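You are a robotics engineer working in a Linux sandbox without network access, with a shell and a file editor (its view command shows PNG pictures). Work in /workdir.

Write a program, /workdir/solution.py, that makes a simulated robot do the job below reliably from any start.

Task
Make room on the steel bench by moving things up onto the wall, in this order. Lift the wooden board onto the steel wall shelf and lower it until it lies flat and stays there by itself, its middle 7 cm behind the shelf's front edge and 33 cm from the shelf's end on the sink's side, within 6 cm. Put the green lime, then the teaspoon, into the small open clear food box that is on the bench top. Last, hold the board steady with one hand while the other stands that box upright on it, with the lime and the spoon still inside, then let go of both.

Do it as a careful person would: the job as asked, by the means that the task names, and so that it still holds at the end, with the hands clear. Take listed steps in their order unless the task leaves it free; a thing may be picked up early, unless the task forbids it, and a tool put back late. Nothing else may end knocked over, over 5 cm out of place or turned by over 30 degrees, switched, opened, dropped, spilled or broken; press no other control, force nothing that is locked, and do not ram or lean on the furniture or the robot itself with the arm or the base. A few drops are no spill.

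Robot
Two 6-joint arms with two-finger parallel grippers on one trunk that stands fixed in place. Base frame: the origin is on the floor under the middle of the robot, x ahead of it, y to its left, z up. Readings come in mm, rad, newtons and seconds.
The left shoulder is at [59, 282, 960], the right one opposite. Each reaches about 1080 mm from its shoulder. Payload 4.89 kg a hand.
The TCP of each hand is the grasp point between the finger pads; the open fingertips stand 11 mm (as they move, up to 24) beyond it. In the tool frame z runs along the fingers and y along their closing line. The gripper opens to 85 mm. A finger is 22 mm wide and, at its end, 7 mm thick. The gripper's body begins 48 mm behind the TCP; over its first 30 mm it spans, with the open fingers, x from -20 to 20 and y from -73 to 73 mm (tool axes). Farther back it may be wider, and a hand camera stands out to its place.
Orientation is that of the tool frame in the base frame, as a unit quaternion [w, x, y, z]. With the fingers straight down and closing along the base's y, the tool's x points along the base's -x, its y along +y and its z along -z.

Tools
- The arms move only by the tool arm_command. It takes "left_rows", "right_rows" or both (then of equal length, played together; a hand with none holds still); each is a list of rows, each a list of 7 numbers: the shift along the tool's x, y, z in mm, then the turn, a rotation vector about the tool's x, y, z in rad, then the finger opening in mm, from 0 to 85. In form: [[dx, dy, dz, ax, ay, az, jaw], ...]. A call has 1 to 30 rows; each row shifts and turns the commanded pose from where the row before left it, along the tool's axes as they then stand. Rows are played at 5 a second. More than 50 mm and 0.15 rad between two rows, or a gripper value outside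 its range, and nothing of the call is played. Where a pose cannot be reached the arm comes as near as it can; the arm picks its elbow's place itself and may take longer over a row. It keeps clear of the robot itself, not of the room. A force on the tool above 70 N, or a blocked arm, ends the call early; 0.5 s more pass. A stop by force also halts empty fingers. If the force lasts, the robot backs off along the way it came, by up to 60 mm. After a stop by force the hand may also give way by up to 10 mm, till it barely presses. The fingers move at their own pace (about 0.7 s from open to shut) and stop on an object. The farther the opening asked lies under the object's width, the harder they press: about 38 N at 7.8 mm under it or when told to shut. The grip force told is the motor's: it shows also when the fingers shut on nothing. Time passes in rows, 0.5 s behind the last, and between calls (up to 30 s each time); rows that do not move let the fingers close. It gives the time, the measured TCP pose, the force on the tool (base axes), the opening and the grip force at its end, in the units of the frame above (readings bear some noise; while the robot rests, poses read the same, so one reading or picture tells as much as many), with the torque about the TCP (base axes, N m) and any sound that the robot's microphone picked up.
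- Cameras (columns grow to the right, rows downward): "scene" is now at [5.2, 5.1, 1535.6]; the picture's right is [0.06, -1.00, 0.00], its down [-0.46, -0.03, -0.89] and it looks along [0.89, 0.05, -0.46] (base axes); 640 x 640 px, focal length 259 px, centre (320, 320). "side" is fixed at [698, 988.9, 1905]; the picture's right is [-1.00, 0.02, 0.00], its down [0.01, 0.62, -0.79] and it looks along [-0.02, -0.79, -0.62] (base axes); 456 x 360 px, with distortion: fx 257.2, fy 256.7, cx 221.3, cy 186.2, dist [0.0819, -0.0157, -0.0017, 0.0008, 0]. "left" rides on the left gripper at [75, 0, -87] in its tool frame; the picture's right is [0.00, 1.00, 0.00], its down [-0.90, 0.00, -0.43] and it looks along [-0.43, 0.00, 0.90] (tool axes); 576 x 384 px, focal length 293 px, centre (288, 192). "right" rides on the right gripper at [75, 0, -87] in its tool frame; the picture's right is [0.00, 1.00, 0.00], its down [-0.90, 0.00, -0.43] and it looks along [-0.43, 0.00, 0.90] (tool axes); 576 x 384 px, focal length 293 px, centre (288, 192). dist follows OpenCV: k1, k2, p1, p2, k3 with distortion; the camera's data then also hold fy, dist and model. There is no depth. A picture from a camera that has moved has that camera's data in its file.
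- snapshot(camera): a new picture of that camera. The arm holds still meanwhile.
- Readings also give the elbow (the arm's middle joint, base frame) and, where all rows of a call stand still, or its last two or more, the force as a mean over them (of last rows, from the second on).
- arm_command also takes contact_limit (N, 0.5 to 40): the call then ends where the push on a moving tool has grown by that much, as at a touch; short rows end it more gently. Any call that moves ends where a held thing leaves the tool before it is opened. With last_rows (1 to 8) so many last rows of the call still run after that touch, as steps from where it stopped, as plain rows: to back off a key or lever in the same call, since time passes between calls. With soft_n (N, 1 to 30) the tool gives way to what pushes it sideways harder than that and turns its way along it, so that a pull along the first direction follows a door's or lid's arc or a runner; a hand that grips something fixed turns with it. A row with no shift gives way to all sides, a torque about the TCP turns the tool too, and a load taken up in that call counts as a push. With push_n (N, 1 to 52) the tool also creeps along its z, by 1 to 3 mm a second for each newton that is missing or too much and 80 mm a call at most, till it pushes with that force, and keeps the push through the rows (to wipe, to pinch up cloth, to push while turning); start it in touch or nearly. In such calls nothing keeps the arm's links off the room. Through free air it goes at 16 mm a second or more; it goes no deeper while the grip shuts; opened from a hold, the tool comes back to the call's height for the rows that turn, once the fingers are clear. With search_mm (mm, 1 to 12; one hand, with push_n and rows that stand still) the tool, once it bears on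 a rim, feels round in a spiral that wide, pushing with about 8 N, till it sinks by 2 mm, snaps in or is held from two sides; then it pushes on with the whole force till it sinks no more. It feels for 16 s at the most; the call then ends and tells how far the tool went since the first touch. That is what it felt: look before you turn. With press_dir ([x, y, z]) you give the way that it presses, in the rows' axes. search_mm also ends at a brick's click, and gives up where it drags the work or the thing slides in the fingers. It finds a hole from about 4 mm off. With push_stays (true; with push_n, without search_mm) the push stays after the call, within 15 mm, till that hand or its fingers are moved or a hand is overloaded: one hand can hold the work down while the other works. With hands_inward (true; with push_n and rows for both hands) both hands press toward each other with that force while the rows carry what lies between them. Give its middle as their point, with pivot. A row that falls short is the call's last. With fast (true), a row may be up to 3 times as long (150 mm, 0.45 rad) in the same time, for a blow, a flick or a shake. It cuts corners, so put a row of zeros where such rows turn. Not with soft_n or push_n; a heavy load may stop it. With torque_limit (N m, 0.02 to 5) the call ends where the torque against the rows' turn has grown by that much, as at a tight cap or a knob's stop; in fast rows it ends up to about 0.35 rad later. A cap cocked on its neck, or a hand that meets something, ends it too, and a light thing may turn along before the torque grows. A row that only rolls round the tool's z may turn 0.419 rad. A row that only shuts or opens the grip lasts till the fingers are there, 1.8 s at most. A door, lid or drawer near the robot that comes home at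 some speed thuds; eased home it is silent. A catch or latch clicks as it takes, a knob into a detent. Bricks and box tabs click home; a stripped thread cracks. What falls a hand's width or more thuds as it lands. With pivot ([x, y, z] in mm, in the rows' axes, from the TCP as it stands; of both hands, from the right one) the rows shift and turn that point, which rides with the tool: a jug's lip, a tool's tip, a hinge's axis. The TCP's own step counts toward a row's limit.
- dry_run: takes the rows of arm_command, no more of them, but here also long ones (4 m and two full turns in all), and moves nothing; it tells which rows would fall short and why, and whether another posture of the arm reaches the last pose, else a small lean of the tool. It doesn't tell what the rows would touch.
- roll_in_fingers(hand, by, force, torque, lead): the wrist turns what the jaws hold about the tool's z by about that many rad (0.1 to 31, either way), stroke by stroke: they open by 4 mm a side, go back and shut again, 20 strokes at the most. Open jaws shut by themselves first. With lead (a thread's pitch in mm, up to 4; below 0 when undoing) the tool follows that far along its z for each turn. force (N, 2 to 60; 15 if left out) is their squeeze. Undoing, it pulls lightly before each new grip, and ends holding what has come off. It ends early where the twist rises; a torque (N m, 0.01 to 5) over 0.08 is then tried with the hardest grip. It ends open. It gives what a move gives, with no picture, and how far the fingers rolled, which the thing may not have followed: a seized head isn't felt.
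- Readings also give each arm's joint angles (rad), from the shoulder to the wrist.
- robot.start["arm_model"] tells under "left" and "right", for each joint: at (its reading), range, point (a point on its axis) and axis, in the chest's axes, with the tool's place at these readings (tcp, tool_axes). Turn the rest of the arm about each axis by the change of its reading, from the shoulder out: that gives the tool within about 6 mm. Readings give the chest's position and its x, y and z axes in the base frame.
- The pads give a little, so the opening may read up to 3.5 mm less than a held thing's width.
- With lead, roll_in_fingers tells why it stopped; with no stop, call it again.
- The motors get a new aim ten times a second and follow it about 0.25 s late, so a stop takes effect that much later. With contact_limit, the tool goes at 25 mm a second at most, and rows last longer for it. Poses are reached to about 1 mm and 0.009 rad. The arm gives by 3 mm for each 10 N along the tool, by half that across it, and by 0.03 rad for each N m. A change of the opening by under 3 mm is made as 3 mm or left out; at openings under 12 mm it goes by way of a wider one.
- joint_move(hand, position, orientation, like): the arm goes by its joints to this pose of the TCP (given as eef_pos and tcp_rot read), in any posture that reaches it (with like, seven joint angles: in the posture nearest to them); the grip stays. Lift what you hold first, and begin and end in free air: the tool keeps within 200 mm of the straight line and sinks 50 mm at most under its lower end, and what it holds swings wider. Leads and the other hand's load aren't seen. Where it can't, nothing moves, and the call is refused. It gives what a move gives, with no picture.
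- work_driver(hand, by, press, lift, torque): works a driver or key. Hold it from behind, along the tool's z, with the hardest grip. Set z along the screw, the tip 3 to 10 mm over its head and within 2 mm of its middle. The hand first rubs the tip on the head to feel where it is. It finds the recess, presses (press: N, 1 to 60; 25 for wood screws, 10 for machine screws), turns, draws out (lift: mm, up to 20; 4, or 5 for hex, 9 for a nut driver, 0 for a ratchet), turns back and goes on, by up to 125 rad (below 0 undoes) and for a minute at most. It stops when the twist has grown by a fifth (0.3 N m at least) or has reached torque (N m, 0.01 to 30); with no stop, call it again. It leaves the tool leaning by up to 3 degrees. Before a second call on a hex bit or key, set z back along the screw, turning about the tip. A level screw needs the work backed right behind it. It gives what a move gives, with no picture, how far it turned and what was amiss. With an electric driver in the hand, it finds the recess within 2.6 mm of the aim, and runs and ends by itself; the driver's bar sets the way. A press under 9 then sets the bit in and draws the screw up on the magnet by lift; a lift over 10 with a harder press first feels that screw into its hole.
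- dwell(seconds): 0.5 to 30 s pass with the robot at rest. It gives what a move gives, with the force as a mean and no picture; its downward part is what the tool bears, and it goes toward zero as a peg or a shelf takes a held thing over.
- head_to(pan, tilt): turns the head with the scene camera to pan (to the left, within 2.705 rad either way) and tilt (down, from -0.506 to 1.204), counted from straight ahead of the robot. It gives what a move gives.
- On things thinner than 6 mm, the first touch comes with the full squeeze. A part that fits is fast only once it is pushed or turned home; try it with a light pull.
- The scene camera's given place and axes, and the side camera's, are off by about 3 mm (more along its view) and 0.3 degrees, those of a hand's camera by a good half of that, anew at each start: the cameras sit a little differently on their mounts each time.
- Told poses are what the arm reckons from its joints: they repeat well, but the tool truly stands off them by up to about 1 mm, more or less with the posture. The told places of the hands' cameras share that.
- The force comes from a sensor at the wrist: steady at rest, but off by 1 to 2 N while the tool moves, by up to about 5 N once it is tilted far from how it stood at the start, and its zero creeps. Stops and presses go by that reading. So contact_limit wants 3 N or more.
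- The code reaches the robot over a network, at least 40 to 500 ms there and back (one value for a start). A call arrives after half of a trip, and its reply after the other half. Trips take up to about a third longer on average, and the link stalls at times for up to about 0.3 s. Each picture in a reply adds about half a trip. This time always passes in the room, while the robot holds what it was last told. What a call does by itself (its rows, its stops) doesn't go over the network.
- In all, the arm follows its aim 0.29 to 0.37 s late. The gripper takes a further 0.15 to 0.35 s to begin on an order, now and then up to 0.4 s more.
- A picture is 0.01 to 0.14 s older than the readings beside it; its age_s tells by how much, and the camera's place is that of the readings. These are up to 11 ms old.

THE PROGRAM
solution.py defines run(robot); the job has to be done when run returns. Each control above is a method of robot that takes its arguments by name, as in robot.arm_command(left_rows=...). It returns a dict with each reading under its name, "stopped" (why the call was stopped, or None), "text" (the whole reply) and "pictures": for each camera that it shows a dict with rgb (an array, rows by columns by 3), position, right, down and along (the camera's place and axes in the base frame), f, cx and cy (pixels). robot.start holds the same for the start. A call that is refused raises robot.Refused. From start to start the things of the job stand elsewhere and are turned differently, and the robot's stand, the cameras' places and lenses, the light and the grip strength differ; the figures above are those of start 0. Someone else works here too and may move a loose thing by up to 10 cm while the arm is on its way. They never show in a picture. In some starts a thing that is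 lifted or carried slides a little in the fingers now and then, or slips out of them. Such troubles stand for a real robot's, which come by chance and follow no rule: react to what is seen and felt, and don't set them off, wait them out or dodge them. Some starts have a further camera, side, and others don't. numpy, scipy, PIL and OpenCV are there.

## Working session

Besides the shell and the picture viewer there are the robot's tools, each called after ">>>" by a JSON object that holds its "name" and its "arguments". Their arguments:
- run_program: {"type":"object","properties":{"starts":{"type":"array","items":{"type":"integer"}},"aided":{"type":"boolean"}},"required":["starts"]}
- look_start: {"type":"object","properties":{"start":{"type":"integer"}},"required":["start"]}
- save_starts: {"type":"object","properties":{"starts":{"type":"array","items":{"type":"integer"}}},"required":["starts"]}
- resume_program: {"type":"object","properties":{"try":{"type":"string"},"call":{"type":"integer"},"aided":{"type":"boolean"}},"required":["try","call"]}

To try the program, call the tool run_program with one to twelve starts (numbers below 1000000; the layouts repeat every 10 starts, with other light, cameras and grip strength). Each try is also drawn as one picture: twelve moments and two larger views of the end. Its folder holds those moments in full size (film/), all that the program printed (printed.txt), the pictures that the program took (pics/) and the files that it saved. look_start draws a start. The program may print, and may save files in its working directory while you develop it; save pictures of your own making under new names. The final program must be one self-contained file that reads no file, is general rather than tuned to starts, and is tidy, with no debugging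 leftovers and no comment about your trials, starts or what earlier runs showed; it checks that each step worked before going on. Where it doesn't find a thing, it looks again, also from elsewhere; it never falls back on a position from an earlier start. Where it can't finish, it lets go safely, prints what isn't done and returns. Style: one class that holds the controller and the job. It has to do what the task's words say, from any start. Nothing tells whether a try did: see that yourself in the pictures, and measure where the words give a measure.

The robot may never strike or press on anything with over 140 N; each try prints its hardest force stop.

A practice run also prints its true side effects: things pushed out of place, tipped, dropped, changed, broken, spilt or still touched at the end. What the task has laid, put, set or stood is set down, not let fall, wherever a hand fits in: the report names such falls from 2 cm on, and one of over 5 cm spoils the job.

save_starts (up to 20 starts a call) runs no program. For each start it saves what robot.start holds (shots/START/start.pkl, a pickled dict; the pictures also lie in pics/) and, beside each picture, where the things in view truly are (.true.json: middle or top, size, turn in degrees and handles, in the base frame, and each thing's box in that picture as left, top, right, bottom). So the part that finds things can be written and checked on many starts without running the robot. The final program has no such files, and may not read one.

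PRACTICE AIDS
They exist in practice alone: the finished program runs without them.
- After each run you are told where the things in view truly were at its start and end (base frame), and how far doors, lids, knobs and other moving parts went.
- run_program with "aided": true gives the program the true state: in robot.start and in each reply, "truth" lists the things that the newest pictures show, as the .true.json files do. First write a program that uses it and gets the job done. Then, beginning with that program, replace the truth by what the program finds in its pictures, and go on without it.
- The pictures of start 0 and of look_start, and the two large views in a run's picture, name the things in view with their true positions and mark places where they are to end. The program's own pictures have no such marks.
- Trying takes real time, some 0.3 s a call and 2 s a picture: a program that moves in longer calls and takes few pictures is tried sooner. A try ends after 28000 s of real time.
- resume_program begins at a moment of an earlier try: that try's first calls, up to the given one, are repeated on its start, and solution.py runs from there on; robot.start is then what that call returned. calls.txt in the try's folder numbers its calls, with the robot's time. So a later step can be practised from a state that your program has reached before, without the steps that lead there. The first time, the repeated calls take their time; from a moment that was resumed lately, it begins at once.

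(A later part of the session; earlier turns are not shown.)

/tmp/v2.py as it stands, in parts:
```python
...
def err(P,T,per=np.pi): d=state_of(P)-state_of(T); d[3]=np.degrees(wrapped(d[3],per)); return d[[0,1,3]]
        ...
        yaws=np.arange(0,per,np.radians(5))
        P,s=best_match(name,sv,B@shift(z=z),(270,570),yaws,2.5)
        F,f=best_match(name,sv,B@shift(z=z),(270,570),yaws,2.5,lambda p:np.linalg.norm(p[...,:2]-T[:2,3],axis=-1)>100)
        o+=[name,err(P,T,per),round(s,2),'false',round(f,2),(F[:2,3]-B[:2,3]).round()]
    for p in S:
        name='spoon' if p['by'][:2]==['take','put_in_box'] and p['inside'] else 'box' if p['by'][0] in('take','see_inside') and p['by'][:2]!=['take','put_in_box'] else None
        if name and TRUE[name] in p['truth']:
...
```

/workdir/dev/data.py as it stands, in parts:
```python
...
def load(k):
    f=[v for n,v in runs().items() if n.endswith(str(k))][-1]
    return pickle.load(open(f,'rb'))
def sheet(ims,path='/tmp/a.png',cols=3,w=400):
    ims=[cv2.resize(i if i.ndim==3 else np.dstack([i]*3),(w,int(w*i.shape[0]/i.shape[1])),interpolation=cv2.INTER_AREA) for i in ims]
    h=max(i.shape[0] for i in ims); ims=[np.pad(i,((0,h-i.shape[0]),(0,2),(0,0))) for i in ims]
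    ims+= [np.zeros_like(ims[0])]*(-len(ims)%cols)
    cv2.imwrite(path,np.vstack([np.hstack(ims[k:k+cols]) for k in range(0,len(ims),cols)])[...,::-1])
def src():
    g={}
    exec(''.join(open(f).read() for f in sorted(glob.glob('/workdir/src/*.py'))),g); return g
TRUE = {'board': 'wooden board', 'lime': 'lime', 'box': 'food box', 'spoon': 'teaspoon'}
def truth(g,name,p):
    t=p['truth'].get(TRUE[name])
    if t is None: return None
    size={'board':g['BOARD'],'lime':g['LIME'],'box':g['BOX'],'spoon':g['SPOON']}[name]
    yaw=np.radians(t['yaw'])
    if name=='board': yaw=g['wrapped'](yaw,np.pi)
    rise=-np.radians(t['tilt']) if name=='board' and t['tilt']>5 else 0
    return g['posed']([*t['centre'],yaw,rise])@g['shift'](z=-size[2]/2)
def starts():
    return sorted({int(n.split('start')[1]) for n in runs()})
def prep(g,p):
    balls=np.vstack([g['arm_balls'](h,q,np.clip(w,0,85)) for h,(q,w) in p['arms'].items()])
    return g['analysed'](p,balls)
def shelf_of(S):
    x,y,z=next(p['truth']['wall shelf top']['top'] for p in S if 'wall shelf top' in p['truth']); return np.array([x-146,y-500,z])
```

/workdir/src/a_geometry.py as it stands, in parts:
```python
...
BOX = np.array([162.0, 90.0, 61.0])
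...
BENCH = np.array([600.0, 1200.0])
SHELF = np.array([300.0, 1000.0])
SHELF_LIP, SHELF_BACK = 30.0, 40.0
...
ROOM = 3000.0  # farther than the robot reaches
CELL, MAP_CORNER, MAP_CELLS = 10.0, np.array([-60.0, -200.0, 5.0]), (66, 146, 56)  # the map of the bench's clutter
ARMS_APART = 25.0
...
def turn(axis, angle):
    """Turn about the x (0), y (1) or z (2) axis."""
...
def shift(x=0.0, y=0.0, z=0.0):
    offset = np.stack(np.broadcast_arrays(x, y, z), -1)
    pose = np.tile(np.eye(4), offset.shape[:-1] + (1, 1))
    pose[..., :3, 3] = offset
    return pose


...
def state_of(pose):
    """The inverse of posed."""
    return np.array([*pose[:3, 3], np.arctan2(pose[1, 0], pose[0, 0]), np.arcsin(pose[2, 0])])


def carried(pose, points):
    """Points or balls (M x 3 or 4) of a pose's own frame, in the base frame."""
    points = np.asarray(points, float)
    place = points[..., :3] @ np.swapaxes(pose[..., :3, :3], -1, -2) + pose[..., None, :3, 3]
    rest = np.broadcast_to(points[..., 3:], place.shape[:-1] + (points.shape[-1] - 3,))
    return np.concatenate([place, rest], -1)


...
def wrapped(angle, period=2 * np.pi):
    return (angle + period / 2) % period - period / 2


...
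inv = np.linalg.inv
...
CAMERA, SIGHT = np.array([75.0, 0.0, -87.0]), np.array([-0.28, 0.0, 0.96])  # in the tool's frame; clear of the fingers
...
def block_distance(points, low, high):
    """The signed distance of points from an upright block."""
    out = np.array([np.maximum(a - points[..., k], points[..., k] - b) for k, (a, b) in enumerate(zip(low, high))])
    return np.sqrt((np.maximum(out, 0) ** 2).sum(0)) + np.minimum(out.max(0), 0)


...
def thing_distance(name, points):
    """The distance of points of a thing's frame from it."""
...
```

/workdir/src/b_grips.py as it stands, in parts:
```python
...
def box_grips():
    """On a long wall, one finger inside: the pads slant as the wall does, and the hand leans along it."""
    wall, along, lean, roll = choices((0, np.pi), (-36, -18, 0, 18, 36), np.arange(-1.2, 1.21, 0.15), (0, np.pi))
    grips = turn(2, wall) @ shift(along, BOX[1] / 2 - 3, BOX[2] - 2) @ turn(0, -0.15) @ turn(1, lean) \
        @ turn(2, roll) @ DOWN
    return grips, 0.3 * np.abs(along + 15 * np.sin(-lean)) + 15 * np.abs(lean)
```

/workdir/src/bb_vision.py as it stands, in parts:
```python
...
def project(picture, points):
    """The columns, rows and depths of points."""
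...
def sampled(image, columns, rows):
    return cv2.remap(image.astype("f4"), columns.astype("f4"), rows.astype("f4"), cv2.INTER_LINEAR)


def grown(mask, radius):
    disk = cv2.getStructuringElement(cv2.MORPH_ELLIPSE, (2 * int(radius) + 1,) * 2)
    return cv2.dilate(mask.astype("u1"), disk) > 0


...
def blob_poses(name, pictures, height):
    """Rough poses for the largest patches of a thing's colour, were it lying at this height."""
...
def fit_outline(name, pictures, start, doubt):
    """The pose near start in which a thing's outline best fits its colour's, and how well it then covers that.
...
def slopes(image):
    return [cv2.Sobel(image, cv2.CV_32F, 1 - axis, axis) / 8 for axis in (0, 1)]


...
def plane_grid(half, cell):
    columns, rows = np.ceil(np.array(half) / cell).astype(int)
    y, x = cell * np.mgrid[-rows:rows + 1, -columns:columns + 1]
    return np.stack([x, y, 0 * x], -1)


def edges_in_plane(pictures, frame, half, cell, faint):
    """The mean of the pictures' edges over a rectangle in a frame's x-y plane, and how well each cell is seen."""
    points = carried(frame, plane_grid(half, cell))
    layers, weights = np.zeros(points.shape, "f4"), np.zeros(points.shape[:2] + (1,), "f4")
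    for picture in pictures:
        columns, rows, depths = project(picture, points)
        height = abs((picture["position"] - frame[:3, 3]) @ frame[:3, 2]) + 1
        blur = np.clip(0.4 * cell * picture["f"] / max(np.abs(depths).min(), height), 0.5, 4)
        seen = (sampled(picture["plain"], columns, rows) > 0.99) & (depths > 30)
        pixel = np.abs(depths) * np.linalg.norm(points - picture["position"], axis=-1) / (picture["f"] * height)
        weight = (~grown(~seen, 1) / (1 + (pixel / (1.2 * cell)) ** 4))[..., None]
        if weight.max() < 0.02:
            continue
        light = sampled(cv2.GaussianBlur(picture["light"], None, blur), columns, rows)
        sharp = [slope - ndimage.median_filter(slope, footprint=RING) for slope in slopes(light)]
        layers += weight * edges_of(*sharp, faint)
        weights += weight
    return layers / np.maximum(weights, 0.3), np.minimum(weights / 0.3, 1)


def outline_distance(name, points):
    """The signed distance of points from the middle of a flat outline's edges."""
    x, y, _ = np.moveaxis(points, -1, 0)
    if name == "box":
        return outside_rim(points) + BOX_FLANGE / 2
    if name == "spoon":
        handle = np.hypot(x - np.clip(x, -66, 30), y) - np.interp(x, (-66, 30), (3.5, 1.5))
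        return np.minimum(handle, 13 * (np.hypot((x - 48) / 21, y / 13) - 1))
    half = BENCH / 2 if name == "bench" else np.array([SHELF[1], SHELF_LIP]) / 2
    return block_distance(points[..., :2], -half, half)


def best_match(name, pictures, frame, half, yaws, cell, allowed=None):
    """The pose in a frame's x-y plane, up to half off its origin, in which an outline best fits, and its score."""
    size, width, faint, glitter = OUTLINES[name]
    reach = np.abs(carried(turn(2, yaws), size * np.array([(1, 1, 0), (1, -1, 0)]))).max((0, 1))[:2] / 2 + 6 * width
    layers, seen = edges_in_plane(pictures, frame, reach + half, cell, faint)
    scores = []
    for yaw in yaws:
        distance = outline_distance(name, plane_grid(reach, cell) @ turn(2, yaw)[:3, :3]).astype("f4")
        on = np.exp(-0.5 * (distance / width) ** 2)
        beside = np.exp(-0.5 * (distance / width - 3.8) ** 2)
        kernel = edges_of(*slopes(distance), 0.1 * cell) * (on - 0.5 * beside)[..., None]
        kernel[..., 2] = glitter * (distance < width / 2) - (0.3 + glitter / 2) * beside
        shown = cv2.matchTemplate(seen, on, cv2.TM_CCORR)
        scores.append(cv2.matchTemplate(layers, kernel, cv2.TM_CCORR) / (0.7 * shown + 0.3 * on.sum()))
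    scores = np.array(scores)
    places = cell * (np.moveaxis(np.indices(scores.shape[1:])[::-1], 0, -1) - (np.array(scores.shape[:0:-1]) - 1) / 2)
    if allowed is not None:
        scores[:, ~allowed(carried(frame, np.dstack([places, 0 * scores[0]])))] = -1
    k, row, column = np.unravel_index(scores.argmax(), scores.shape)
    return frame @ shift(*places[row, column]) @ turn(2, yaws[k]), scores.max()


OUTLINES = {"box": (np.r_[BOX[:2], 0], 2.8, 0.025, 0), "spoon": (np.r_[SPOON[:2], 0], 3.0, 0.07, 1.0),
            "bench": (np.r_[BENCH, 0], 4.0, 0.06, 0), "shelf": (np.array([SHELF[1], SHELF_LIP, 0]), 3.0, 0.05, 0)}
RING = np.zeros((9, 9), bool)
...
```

View /tmp/a.png

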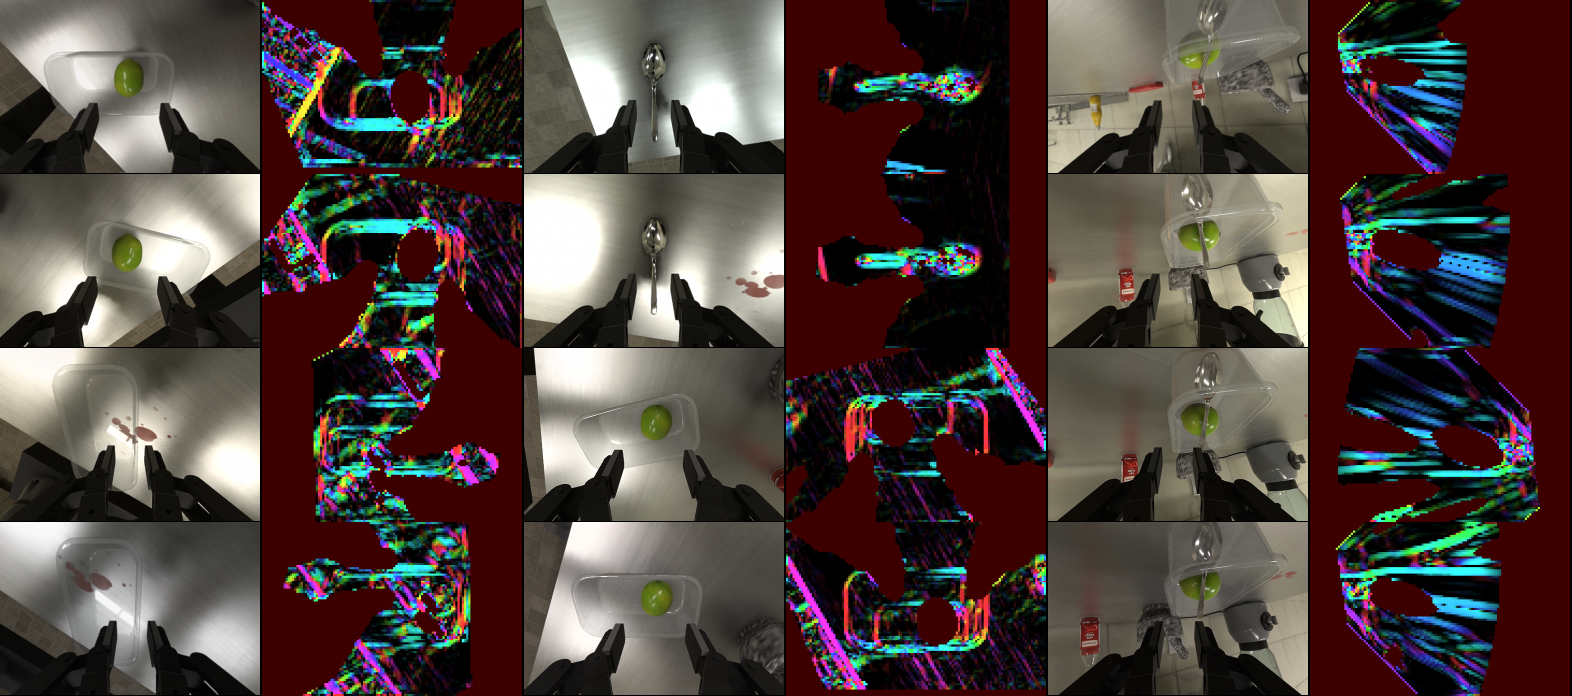

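```bash
cd /workdir; python - <<'E'
p='src/b_grips.py'; s=open(p).read()
s=s.replace('''    return grips, 0.3 * np.abs(along + 15 * np.sin(-lean)) + 15 * np.abs(lean)''','''    blind = carried(grips, [CAMERA])[:, 0, 2] < BOX[2] + 40
    return grips, 0.3 * np.abs(along + 15 * np.sin(-lean)) + 15 * np.abs(lean) + 70 * blind''')
open(p,'w').write(s)
p='src/bb_vision.py'; s=open(p).read()
s=s.replace('''        shown = cv2.matchTemplate(seen, on, cv2.TM_CCORR)
        scores.append(cv2.matchTemplate(layers, kernel, cv2.TM_CCORR) / (0.7 * shown + 0.3 * on.sum()))''','''        scores.append(cv2.matchTemplate(layers, kernel / on.sum(), cv2.TM_CCORR))''')
s=s.replace("layers, seen = edges_in_plane","layers = edges_in_plane").replace("    return layers / np.maximum(weights, 0.3), np.minimum(weights / 0.3, 1)","    return layers / np.maximum(weights, 0.2)").replace("x-y plane, and how well each cell is seen.","x-y plane, weighted by how well they show it.")
open(p,'w').write(s)
p='/tmp/v2.py'; s=open(p).read()
s=s.replace("(270,570)","(200,570)").replace("    for p in S:\n","""    T=next(truth(g,'box',p) for p in sv if 'food box' in p['truth']); fr=shift(*T[:2,3],961); yaws=np.arange(0,np.pi,np.radians(5))
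    P,s=best_match('box',S[:1],fr,(120,120),yaws,2.5); F,f=best_match('box',S[:1],fr,(120,120),yaws,2.5,lambda p:np.linalg.norm(p[...,:2]-T[:2,3],axis=-1)>40)
    o+=['HEAD',err(P,T).round(),round(s,2),round(f,2)]
    for p in S:\n""")
open(p,'w').write(s)
E
python /tmp/v2.py | sed 's/\. / /g; s/  */ /g'; dev/fakes; for i in 0 1 2 3 4 5 6 7 8 9; do grep "plan box" /tmp/fake/log$i.txt | tail -1 | cut -c1-150; done
```

```text
110 spoon [-1 2 6.] 0.7 false 0.34 [ 0 -240.] HEAD [2 2 0.] 0.38 0.29 | b [0 2 0.] 0.29 0.18 | s [ 0 -2 1.] 0.69 0.62 | b [2 0 0.] 0.47 0.22 | b [10 58 15.] 0.14 0.14 16.1
111 spoon [-3.5 1.5 4 ] 0.81 false 0.35 [-90 405.] HEAD [ 2 0 -1.] 0.45 0.2 | b [ 2 2 -1.] 0.24 0.2 | s [ 0 -2 -1.] 0.84 0.45 | b [ 0 0 -1.] 0.29 0.14 | b [ 0 0 -1.] 0.31 0.16 14.0
112 spoon [-1 0 -0.] 0.78 false 0.43 [178 398.] HEAD [-2 -5 0.] 0.56 0.21 | b [2 2 0.] 0.25 0.17 | b [0 0 0.] 0.31 0.13 | s [ 0 -5 -0.] 1.07 0.51 | b [-2 0 0.] 0.5 0.23 | b [-2 -2 0.] 0.25 0.19 16.0
113 spoon [-0.5 -0.5 -1 ] 0.66 false 0.28 [ 0 -132.] HEAD [ 5 -5 0.] 0.22 0.16 | b [0 0 0.] 0.32 0.18 | b [-2 -2 0.] 0.3 0.14 | s [ 2 0 -1.] 0.87 0.44 | b [-2 0 0.] 0.45 0.25 | b [ 0 -2 0.] 0.21 0.19 16.2
114 spoon [ 1.5 -2 4 ] 0.6 false 0.33 [ 2 -132.] HEAD [-2 -2 2.] 0.31 0.12 | b [2 0 2.] 0.36 0.17 | b [ 0 -2 -5.] 0.23 0.13 | s [ 0 -2 -1.] 0.74 0.38 | b [ 2 -2 0.] 0.54 0.23 | b [ 2 -5 0.] 0.24 0.2 15.2
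115 spoon [4 2.5 0 ] 0.52 false 0.31 [ 0 -132.] HEAD [-10 -2 -1.] 0.54 0.27 | b [ 0 -2 -1.] 0.28 0.13 | b [ 0 -5 -5.] 0.27 0.14 | s [2 0 0.] 0.82 0.47 | b [2 0 0.] 0.38 0.19 | b [42 38 30.] 0.19 0.19 16.5
116 spoon [-2.5 1.5 -1 ] 0.73 false 0.37 [-88 440.] HEAD [-2 0 1.] 0.42 0.16 | b [0 0 1.] 0.29 0.19 | b [0 0 0.] 0.3 0.15 | s [ 2 0 -1.] 0.84 0.49 | b [ 0 -2 0.] 0.44 0.18 | b [-5 -8 0.] 0.13 0.12 16.0
117 spoon [ 0 -1 -0.] 0.72 false 0.4 [-170 320.] HEAD [8 0 1.] 0.45 0.21 | b [2 0 1.] 0.33 0.15 | b [ 0 -5 -5.] 0.25 0.14 | s [ 0 -2 -0.] 0.95 0.5 | b [-2 -2 0.] 0.39 0.18 | b [45 40 30.] 0.18 0.18 15.2
118 spoon [ 2 0.5 -1 ] 0.54 false 0.33 [ -2 -248.] HEAD [ 0 -2 1.] 0.42 0.18 | b [2 0 1.] 0.23 0.15 | b [-2 0 0.] 0.31 0.15 | s [ 2 0 -1.] 0.91 0.49 | b [2 0 0.] 0.41 0.24 | b [-5 -8 0.] 0.17 0.13 15.1
119 spoon [1 4.5 2 ] 0.83 false 0.41 [-132 548.] HEAD [5 0 3.] 0.28 0.12 | b [-12 38 53.] 0.15 0.15 | b [-2 0 0.] 0.3 0.16 | s [0 2 2.] 1.01 0.57 | b [ 2 -2 0.] 0.39 0.22 | b [ 60 -20 -20.] 0.19 0.19 11.8
0 ok clock 381.3 cpu 22.2  views 27 jumps 0 missed 0
1 ok clock 365.4 cpu 14.1  views 27 jumps 0 missed 0
2 ok clock 411.5 cpu 16.2 fetch views 26 jumps 0 missed 0
3 ok clock 398.1 cpu 12.5 fetch views 28 jumps 0 missed 0
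4 ok clock 410.0 cpu 13.6 fetch views 28 jumps 0 missed 0
5 ok clock 416.7 cpu 27.0 fetch views 28 jumps 0 missed 0
6 ok clock 416.0 cpu 12.2 fetch views 28 jumps 0 missed 0
7 ok clock 407.4 cpu 12.9 fetch views 28 jumps 0 missed 0
8 ok clock 424.9 cpu 11.8 fetch views 28 jumps 0 missed 0
9 ok clock 434.0 cpu 16.3 fetch views 28 jumps 0 missed 0
 plan box 71.25 right False grip [-36. -42.  59.] z [ 0.87  0.07 -0.49] x [ 0.5  -0.13  0.86] goal [ 860. -165. 1432.   -0.   -0.] cpu 0.19
 plan box 56.04 right False grip [ 36. -42.  59.] z [ 0.68  0.11 -0.72] x [ 0.73 -0.1   0.67] goal [ 635.   -115.   1432.     -0.39    0.  ] cpu 0.22
 plan box 49.37 right False grip [-36. -42.  59.] z [ 0.43  0.13 -0.89] x [-0.9   0.07 -0.43] goal [ 585. -140. 1432.   -0.   -0.] cpu 0.2
 plan box 111.04 right False grip [36. 42. 59.] z [ 0.68 -0.11 -0.72] x [0.73 0.1  0.67] goal [ 635.    -90.   1432.      1.18    0.  ] cpu 0.2
 plan box 68.85 right False grip [-36. -42.  59.] z [ 0.43  0.13 -0.89] x [-0.9   0.07 -0.43] goal [ 585. -140. 1432.   -0.    0.] cpu 0.19
 plan box 70.94 right False grip [-36. -42.  59.] z [ 0.43  0.13 -0.89] x [-0.9   0.07 -0.43] goal [ 585. -140. 1432.   -0.    0.] cpu 0.39
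 plan box 112.36 right False grip [-36. -42.  59.] z [ 0.78  0.09 -0.61] x [-0.62  0.12 -0.77] goal [ 735. -115. 1432.    0.    0.] cpu 0.19
 plan box 68.85 right False grip [-36. -42.  59.] z [ 0.43  0.13 -0.89] x [-0.9   0.07 -0.43] goal [ 585. -140. 1432.   -0.    0.] cpu 0.18
 plan box 99.98 right False grip [-36. -42.  59.] z [-0.78  0.09 -0.61] x [-0.62 -0.12  0.77] goal [ 685.   -115.   1432.     -1.96    0.  ] cpu 0.19
 plan box 112.2 right False grip [-36. -42.  59.] z [ 0.78  0.09 -0.61] x [-0.62  0.12 -0.77] goal [ 835. -215. 1432.    0.   -0.] cpu 0.15
```

```bash
cd /workdir; python - <<'E'
p='src/bb_vision.py'; s=open(p).read()
s=s.replace('''    half = BENCH / 2 if name == "bench" else np.array([SHELF[1], SHELF_LIP]) / 2
    return block_distance(points[..., :2], -half, half)''','''    if name == "shelf end":
        return block_distance(points[..., :2], (-ROOM, -SHELF_LIP / 2), (0, SHELF_LIP / 2))
    half = OUTLINES[name][0][:2] / 2
    return block_distance(points[..., :2], -half, half)''')
s=s.replace('''3.0, 0.05, 0)}''','''3.0, 0.05, 0),
            "shelf end": (np.array([60, SHELF_LIP, 0]), 2.5, 0.04, 0)}''')
s+='''

def find_bench(pictures, near, spread):
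    """The pose of the bench top's middle, x toward the wall; spread scales how far from near it is sought."""
    pose, score = best_match("bench", pictures, near, spread * np.array([200, 450]),
                             spread * np.linspace(-0.2, 0.2, 41), 4)
    return pose, score


def find_shelf(picture, bench):
    """The shelf's frame, from its front lip in a head picture. Its length tells how far off it is."""
    upright = turn(2, np.pi / 2) @ turn(0, np.pi / 2)
    lip, score = best_match("shelf", [picture], bench @ shift(z=450) @ upright, (400, 200), np.zeros(1), 3)
    ends = [best_match("shelf end", [picture], lip @ turn(2, side) @ shift(SHELF[1] / 2), (70, 9), np.zeros(1), 1.5)
            for side in (np.pi, 0)]
    near, far = (pose[:3, 3] - picture["position"] for pose, _ in ends)
    corner = picture["position"] + near * SHELF[1] / np.linalg.norm(far - near)
    return shift(*(corner - bench[:3, 3] + (0, 0, SHELF_LIP / 2))) @ bench, (score, ends[0][1], ends[1][1])
'''
open(p,'w').write(s)
E
cat > /tmp/v4.py <<'E'
import sys,time; sys.path.insert(0,'/workdir/dev')
from data import *
g=src(); globals().update({k:v for k,v in g.items() if not k.startswith('__')})
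np.set_printoptions(suppress=True,precision=2,linewidth=200)
def err(P,T,per=np.pi): d=state_of(P)-state_of(T); d[3]=np.degrees(wrapped(d[3],per)); return d[:4].round(1)
def best(name,pics,starts,doubt): return max([fit_outline(name,pics,s,doubt) for s in starts],key=lambda r:r[1],default=(np.eye(4),0))
for k in starts():
    S=[prep(g,p) for p in load(k) if 'survey' in p['by']]; t=time.time(); o=[]; sh=shelf_of(S)
    B=shift(sh[0],sh[1]+500,900)
    P,s=best('board',S[:1],blob_poses('board',S[:1],900),150)
    b,s=find_bench(S[:1],shift(*P[:3,3]+(150,0,0)),1); o+=['bench',err(b,B),round(s,2)]
    f,s=find_shelf(S[0],b); o+=['shelf',err(f,shift(*sh)),np.array(s)]
    b[2,3]=900
    b,s=find_bench(S,b,.12); o+=['bench2',err(b,B),round(s,2)]
    f,s=find_shelf(S[0],b); o+=['shelf',err(f,shift(*sh))]
    print(k,*o,round(time.time()-t,1))
E
python /tmp/v4.py | sed 's/\. / /g; s/  */ /g'
```

```text
110 bench [-9.2 6.9 6 0 ] 0.25 shelf [ 0.9 -0.3 -1.7 0 ] [0.49 0.36 0.3 ] bench2 [-5.2 -1.1 0 -0.2] 0.22 shelf [-0.7 1.3 -1.1 -0.2] 3.3
111 bench [-0 0.3 2.8 0.6] 0.23 shelf [ 51.5 -31.4 -11 0.6] [0.46 0.38 0.23] bench2 [-4 0.3 0 0 ] 0.21 shelf [ 26 -13.5 -5.4 0 ] 3.3
112 bench [-0.4 -7 -1.6 0.6] 0.17 shelf [ 47.2 -36.1 -12.5 0.6] [0.47 0.52 0.28] bench2 [-16.5 0.8 0 0.2] 0.22 shelf [ 20.5 -15.2 -6.1 0.2] 3.4
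113 bench [ 2.6 -8.3 -0.4 0 ] 0.25 shelf [ 4.3 -3.4 -0.8 0 ] [0.39 0.56 0.24] bench2 [-1.4 -0.3 0 0.2] 0.2 shelf [ 7.6 -4.9 -1.7 0.2] 3.2
114 bench [-4.4 -2.4 0.1 0 ] 0.26 shelf [ 34.3 -32.3 -10.6 0 ] [0.42 0.46 0.25] bench2 [-4.4 -2.4 0 -0.4] 0.21 shelf [-8 -0.9 -1.5 -0.4] 3.3
115 bench [-8.7 -2.2 -0.5 0 ] 0.26 shelf [ 35.7 -26.9 -12.7 0 ] [0.43 0.44 0.24] bench2 [-4.7 1.8 0 0 ] 0.18 shelf [ 35.9 -27.7 -12.8 0 ] 3.4
116 bench [-8.7 -3.5 3.6 0 ] 0.28 shelf [-11.7 1.4 2.7 0 ] [0.47 0.54 0.34] bench2 [-4.7 0.5 0 -0.1] 0.21 shelf [ 47 -35.3 -8.9 -0.1] 3.2
117 bench [-1.6 2.4 10.3 0 ] 0.24 shelf [-1.6 2.4 5.8 0 ] [0.49 0.51 0.22] bench2 [-13.6 -1.6 0 0.1] 0.19 shelf [-0.6 1.4 4.7 0.1] 3.0
118 bench [-3.6 1.1 2 0 ] 0.31 shelf [ 45.1 -34.6 -11.6 0 ] [0.48 0.43 0.23] bench2 [-3.6 1.1 0 -0.1] 0.22 shelf [-2.9 -1.7 -1.9 -0.1] 2.7
119 bench [-12.1 -75.4 14.4 0 ] 0.2 shelf [-6.2 -1.3 11.9 0 ] [0.45 0.21 0.18] bench2 [ -4.1 -71.4 0 -0.2] 0.15 shelf [-6.9 -0.1 12.2 -0.2] 2.7
```

```bash
cd /workdir; cat > /tmp/v3.py <<'E'
import sys,time; sys.path.insert(0,'/workdir/dev')
from data import *
g=src(); globals().update({k:v for k,v in g.items() if not k.startswith('__')})
o=[]
def vis(e):
    hsv=np.dstack([(np.arctan2(e[...,1],e[...,0])%(2*np.pi))/(2*np.pi)*180,np.full(e.shape[:2],200),np.clip(e[...,2]*300,0,255)]).astype('u1')
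    return cv2.cvtColor(hsv,cv2.COLOR_HSV2RGB)
up=turn(2, np.pi / 2) @ turn(0, np.pi / 2)
for k in (110,111,112,114,118,119):
    S=load(k); p=prep(g,S[0]); sh=shelf_of(S)
    for y in (0,1000):
        F=shift(sh[0],sh[1]+y,1395)@up@turn(2,np.pi)
        u,v,_=project(p,carried(F,plane_grid((110,55),.6))); o+=[cv2.remap(p['rgb'],u.astype('f4'),v.astype('f4'),2),vis(edges_in_plane([p],F,(110,55),2,.04))]
sheet(o,cols=4,w=368)
E
python /tmp/v3.py
```

```text
(no output)
```

View /tmp/a.png

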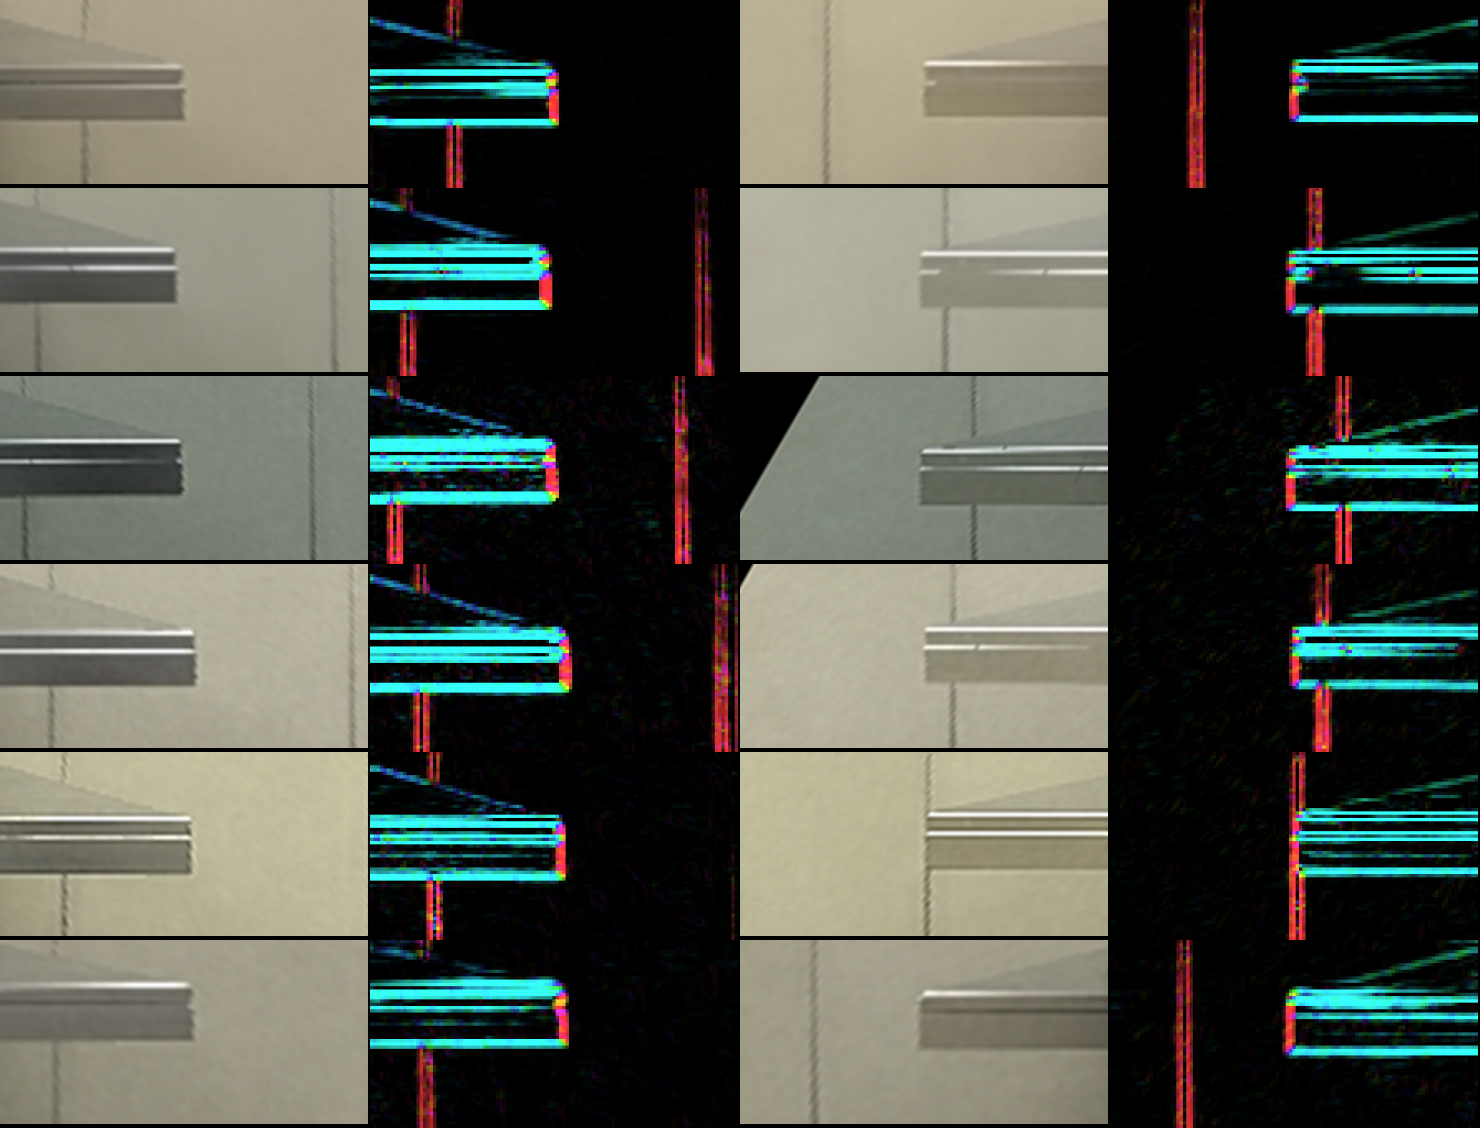

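```bash
cd /workdir; python - <<'E'
p='src/bb_vision.py'; s=open(p).read()
s=s.replace('''    if name == "shelf end":
        return block_distance(points[..., :2], (-ROOM, -SHELF_LIP / 2), (0, SHELF_LIP / 2))
''','')
s=s.replace('''3.0, 0.05, 0),
            "shelf end": (np.array([60, SHELF_LIP, 0]), 2.5, 0.04, 0)}''','''3.0, 0.05, 0)}''')
s=s[:s.index('def find_bench')]
s+='''def find_shelf(picture, bench):
    """The shelf's frame or None, from its front lip in a head picture. Its length tells how far off it is."""
    upright = turn(2, np.pi / 2) @ turn(0, np.pi / 2)
    lip, score = best_match("shelf", [picture], bench @ shift(z=450) @ upright, (400, 200), np.zeros(1), 3)
    along = np.arange(-SHELF[1] / 2 - 120, SHELF[1] / 2 + 121, 2)
    level = -edges_in_plane([picture], lip, (along[-1], SHELF_LIP / 2 + 6), 2, 0.04)[..., 0].mean(0)
    steps = ndimage.gaussian_filter1d(np.clip(level, 0, 0.2), 6, order=1)
    start, end = along[steps[:120].argmax()], along[steps[-120:].argmin() - 120]
    corner = picture["position"] + ((lip @ shift(start))[:3, 3] - picture["position"]) * SHELF[1] / (end - start)
    found = score > 0.25 and min(steps[:120].max(), -steps[-120:].min()) > 0.004
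    return shift(*(corner - bench[:3, 3] + (0, 0, SHELF_LIP / 2))) @ bench, (score, steps[:120].max()*100, -steps[-120:].min()*100)
'''
s=s.replace('"bench": (np.r_[BENCH, 0], 4.0, 0.06, 0)','"bench": (np.r_[BENCH, 0], 3.0, 0.15, 0)')
open(p,'w').write(s)
p='/tmp/v4.py'; s=open(p).read()
s=s.replace("find_bench(S[:1],shift(*P[:3,3]+(150,0,0)),1)","best_match('bench',S[:1],shift(*P[:3,3]+(150,0,0)),(200,450),np.linspace(-.2,.2,51),4)")
s=s.replace("b[2,3]=900","b[2,3]=900; b[1,3]=f[1,3]+500").replace("find_bench(S,b,.12)","best_match('bench',S[1:],b,(30,110),np.linspace(-.024,.024,13),2.5)")
open(p,'w').write(s)
E
python /tmp/v4.py | sed 's/\. / /g; s/  */ /g'
```

```text
110 bench [-9.2 2.9 6 0 ] 0.22 shelf [ 6.1 1.3 -2.5 0 ] [0.49 1.32 1.32] bench2 [-1.7 1.3 0 0 ] 0.19 shelf [ 6.8 0.5 -1.4 0 ] 2.7
111 bench [-0 0.3 2.8 0.5] 0.22 shelf [11.2 1.2 -1.9 0.5] [0.46 1.32 0.96] bench2 [-2.5 1.2 0 0 ] 0.18 shelf [ 5.9 4.2 -2 0 ] 2.6
112 bench [-0.4 -7 -1.6 0.5] 0.14 shelf [ 8 -0.5 -5.8 0.5] [0.47 1.31 1.3 ] bench2 [-2.9 2 0 0 ] 0.19 shelf [ 2.6 3.8 -4.4 0 ] 2.6
113 bench [ 2.6 -8.3 -0.4 0 ] 0.21 shelf [ 8.6 -2.1 -4.8 0 ] [0.39 1.31 1.32] bench2 [-2.4 0.4 0 0.2] 0.17 shelf [11.7 -3.3 -2.8 0.2] 2.7
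114 bench [-4.4 -2.4 0.1 0 ] 0.23 shelf [ 0.4 -2.9 -1 0 ] [0.42 1.31 1.29] bench2 [ 0.6 -2.9 0 -0.2] 0.19 shelf [-1.4 -1.9 -3 -0.2] 2.7
115 bench [-8.7 -2.2 -0.5 0 ] 0.23 shelf [-4 4.4 -4.7 0 ] [0.43 1.32 1.29] bench2 [-1.2 1.9 0 -0.2] 0.17 shelf [-5.6 6.6 -5.4 -0.2] 2.6
116 bench [-8.7 -3.5 3.6 0 ] 0.23 shelf [-3.1 -1.9 -0.5 0 ] [0.47 1.32 1.33] bench2 [-1.2 0.6 0 0 ] 0.18 shelf [-1.2 -1.4 0 0 ] 3.1
117 bench [-1.6 2.4 10.3 0 ] 0.23 shelf [1.9 1.9 3.4 0 ] [0.49 1.31 1.31] bench2 [-1.6 1.9 0 0 ] 0.18 shelf [3.1 2.4 4.9 0 ] 2.6
118 bench [-3.6 1.1 2 0 ] 0.26 shelf [ 4.2 -3.1 -2.7 0 ] [0.48 1.32 1.32] bench2 [-1.1 -0.6 0 0 ] 0.19 shelf [ 2.8 -2.2 -0.8 0 ] 2.7
119 bench [-12.1 -3.4 14.4 0.5] 0.21 shelf [ 4.6 -3.9 6.2 0.5] [0.46 1.32 1.32] bench2 [-2.2 1.2 0 -0.2] 0.18 shelf [-1 1.1 5.5 -0.2] 2.9
```

```bash
cd /workdir; cat >> src/bb_vision.py <<'E'


# ---------------------------------------------------------------- mapping whatever else stands on the bench

def map_clutter(pictures, bench, places):
    """For each cell of the map, its distance from anything on the bench other than the things at these places.

    A cell is empty where pictures show bare bench or wall along it; what lies under a filled cell is filled.
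    """
    cells = MAP_CORNER + CELL * np.indices(MAP_CELLS).reshape(3, -1, MAP_CELLS[2]).transpose(1, 2, 0)
    points = carried(bench, cells)
    seen, bare = np.zeros((2,) + points.shape[:2])
    for picture in pictures:
        light = cv2.GaussianBlur(picture["light"], None, 1)
        busy = (np.hypot(*slopes(light)) > 0.025) | (light < np.median(light) - 0.9) | ~picture["plain"]
        busy = ~grown(~grown(busy & picture["free"], 9), 8)
        columns, rows, depths = project(picture, points)
        shown = (sampled(picture["free"], columns, rows) > 0.99) & (depths > 60)
        seen += shown
        bare += shown & (sampled(busy, columns, rows) < 0.5)
    filled = (seen >= 3) & (bare <= 0.2 * seen)
    for name, pose in places.items():
        filled &= thing_distance(name, carried(inv(pose), points)) > 35
    return filled.reshape(MAP_CELLS), seen.reshape(MAP_CELLS), bare.reshape(MAP_CELLS), busy
E
python - <<'E'
p='/workdir/src/a_geometry.py'; s=open(p).read()
s=s.replace("np.array([-60.0, -200.0, 5.0]), (66, 146, 56)","np.array([-320.0, -700.0, 5.0]), (60, 141, 48)")
open(p,'w').write(s)
E
cat > /tmp/v5.py <<'E'
import sys,time; sys.path.insert(0,'/workdir/dev')
from data import *
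g=src(); globals().update({k:v for k,v in g.items() if not k.startswith('__')})
o=[]
def col(h): return cv2.applyColorMap(np.clip(h*.6,0,255).astype('u1'),cv2.COLORMAP_TURBO)[::-1,::-1,::-1]
for k in map(int,sys.argv[1:]):
    S=[prep(g,p) for p in load(k) if 'survey' in p['by']]; sh=shelf_of(S); t=time.time()
    B=shift(sh[0],sh[1]+500,900); places={n:next(truth(g,n,p) for p in S if TRUE[n] in p['truth']) for n in TRUE}
    f,seen,bare,busy=map_clutter(S,B,places); print(time.time()-t)
    z=5+10*np.arange(f.shape[2]); h=(f*z).max(-1)
    im=cv2.resize(col(h),None,fx=4,fy=4,interpolation=0).copy()
    for x,y,r in ((48,450,85),(72,70,62),(178,-100,22),(48,350,10)): cv2.circle(im,(int((700-y)*.4+2),int((270-x)*.4+2)),int(r*.4),(255,255,255))
    front=cv2.resize((f[:52].any(0).T[::-1,::-1]*200+(seen[25:40].min(0)<3).T[::-1,::-1]*50).astype('u1'),None,fx=4,fy=4,interpolation=0)
    o+=[np.vstack([im,np.dstack([front]*3)])]
sheet(o,cols=3,w=520)
E
python /tmp/v5.py 110 112 113 115 118 119
```

```text
0.5022430419921875
0.4288051128387451
0.4613180160522461
0.4075045585632324
0.4237701892852783
0.4269106388092041
```

View /tmp/a.png

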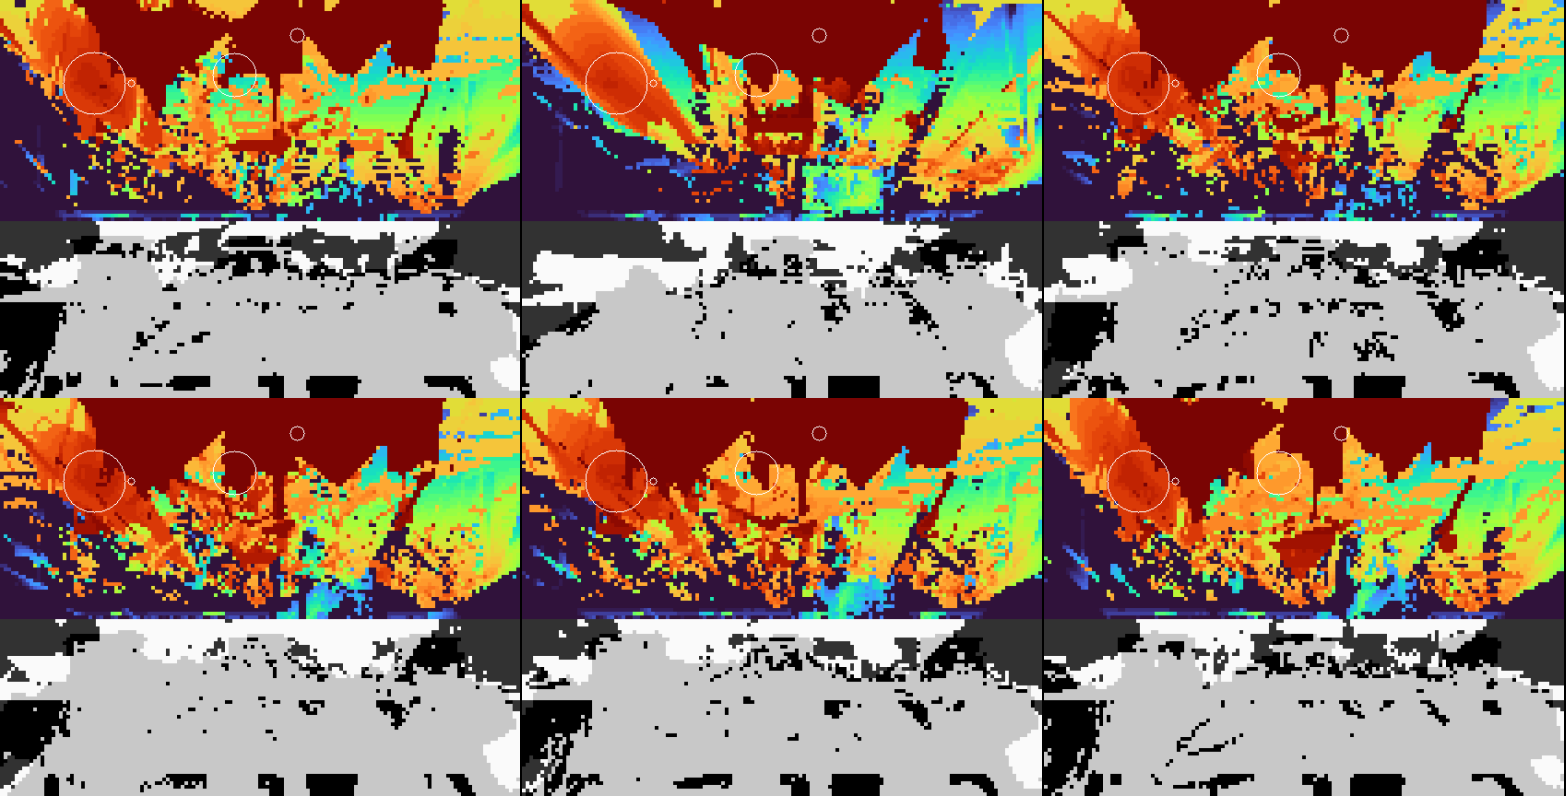

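```bash
cd /workdir; cat > /tmp/v6.py <<'E'
import sys,time; sys.path.insert(0,'/workdir/dev')
from data import *
g=src(); globals().update({k:v for k,v in g.items() if not k.startswith('__')})
k=int(sys.argv[1])
S=[prep(g,p) for p in load(k) if 'survey' in p['by']]; sh=shelf_of(S)
B=shift(sh[0],sh[1]+500,900); places={n:next(truth(g,n,p) for p in S if TRUE[n] in p['truth']) for n in TRUE}
o=[]
for p in S[1:]:
    busy=map_clutter([p],B,{})[3]; im=p['rgb'].copy(); im[busy]=im[busy]//2+np.array([0,0,120],'u1'); o.append(im)
f,seen,bare,_=map_clutter(S,B,places)
for z in (4,10,16,22,28,34,37,42):
    im=np.dstack([f[...,z]*255,np.clip(seen[...,z]*30,0,255),np.clip(255-bare[...,z]/(seen[...,z]+.01)*255,0,255)*(seen[...,z]>0)]).astype('u1')[::-1,::-1]
    im=cv2.resize(im,None,fx=4,fy=4,interpolation=0); cv2.putText(im,str(z*10+5),(5,20),0,.7,(255,255,255))
    for x,y,r in ((48,450,85),(72,70,62),(178,-100,22),(48,350,10)): cv2.circle(im,(int((700-y)*.4+2),int((270-x)*.4+2)),int(r*.4),(255,255,0))
    o.append(im)
sheet(o[:12],cols=4,w=384); a=cv2.imread('/tmp/a.png'); sheet(o[12:],cols=4,w=384); cv2.imwrite('/tmp/a.png',np.vstack([a,cv2.imread('/tmp/a.png')]))
E
python /tmp/v6.py 118
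```

```text
(no output)
```

View /tmp/a.png

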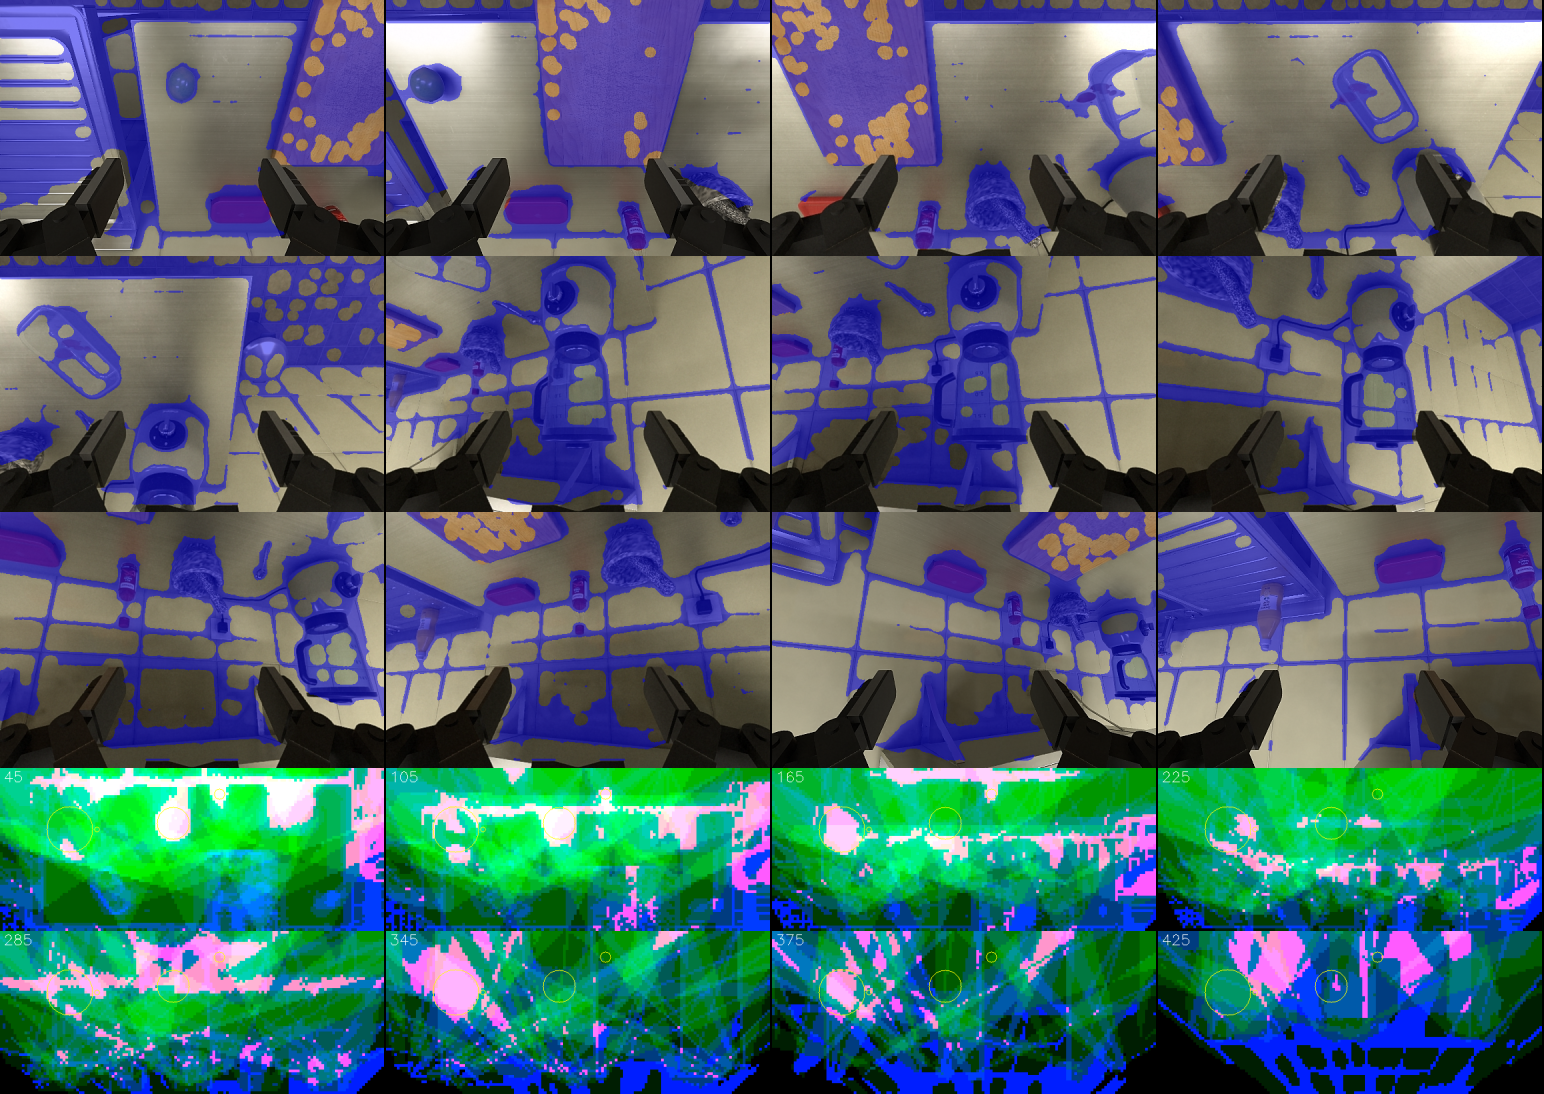

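```bash
cd /workdir; python - <<'E'
p='src/bb_vision.py'; s=open(p).read()
a=s.index('        light = cv2.GaussianBlur(picture["light"], None, 1)'); b=s.index('        columns, rows, depths = project(picture, points)\n        shown')
s=s[:a]+'''        light = np.where(picture["free"], cv2.GaussianBlur(picture["light"], None, 0.8), 0)
        dark = cv2.morphologyEx(light, cv2.MORPH_BLACKHAT, np.ones((45, 45))) > 0.55
        busy = ~grown(~grown((dark | ~picture["plain"]) & picture["free"], 7), 4)
'''+s[b:]
s=s.replace('shown = (sampled(picture["free"], columns, rows) > 0.99) & (depths > 60)','shown = (sampled(picture["free"], columns, rows) > 0.99) & (depths > 60)')
open(p,'w').write(s)
E
python /tmp/v6.py 112; cp /tmp/a.png /tmp/b.png; python /tmp/v5.py 110 112 113 115 118 119 >/dev/null
```

```text
(no output)
```

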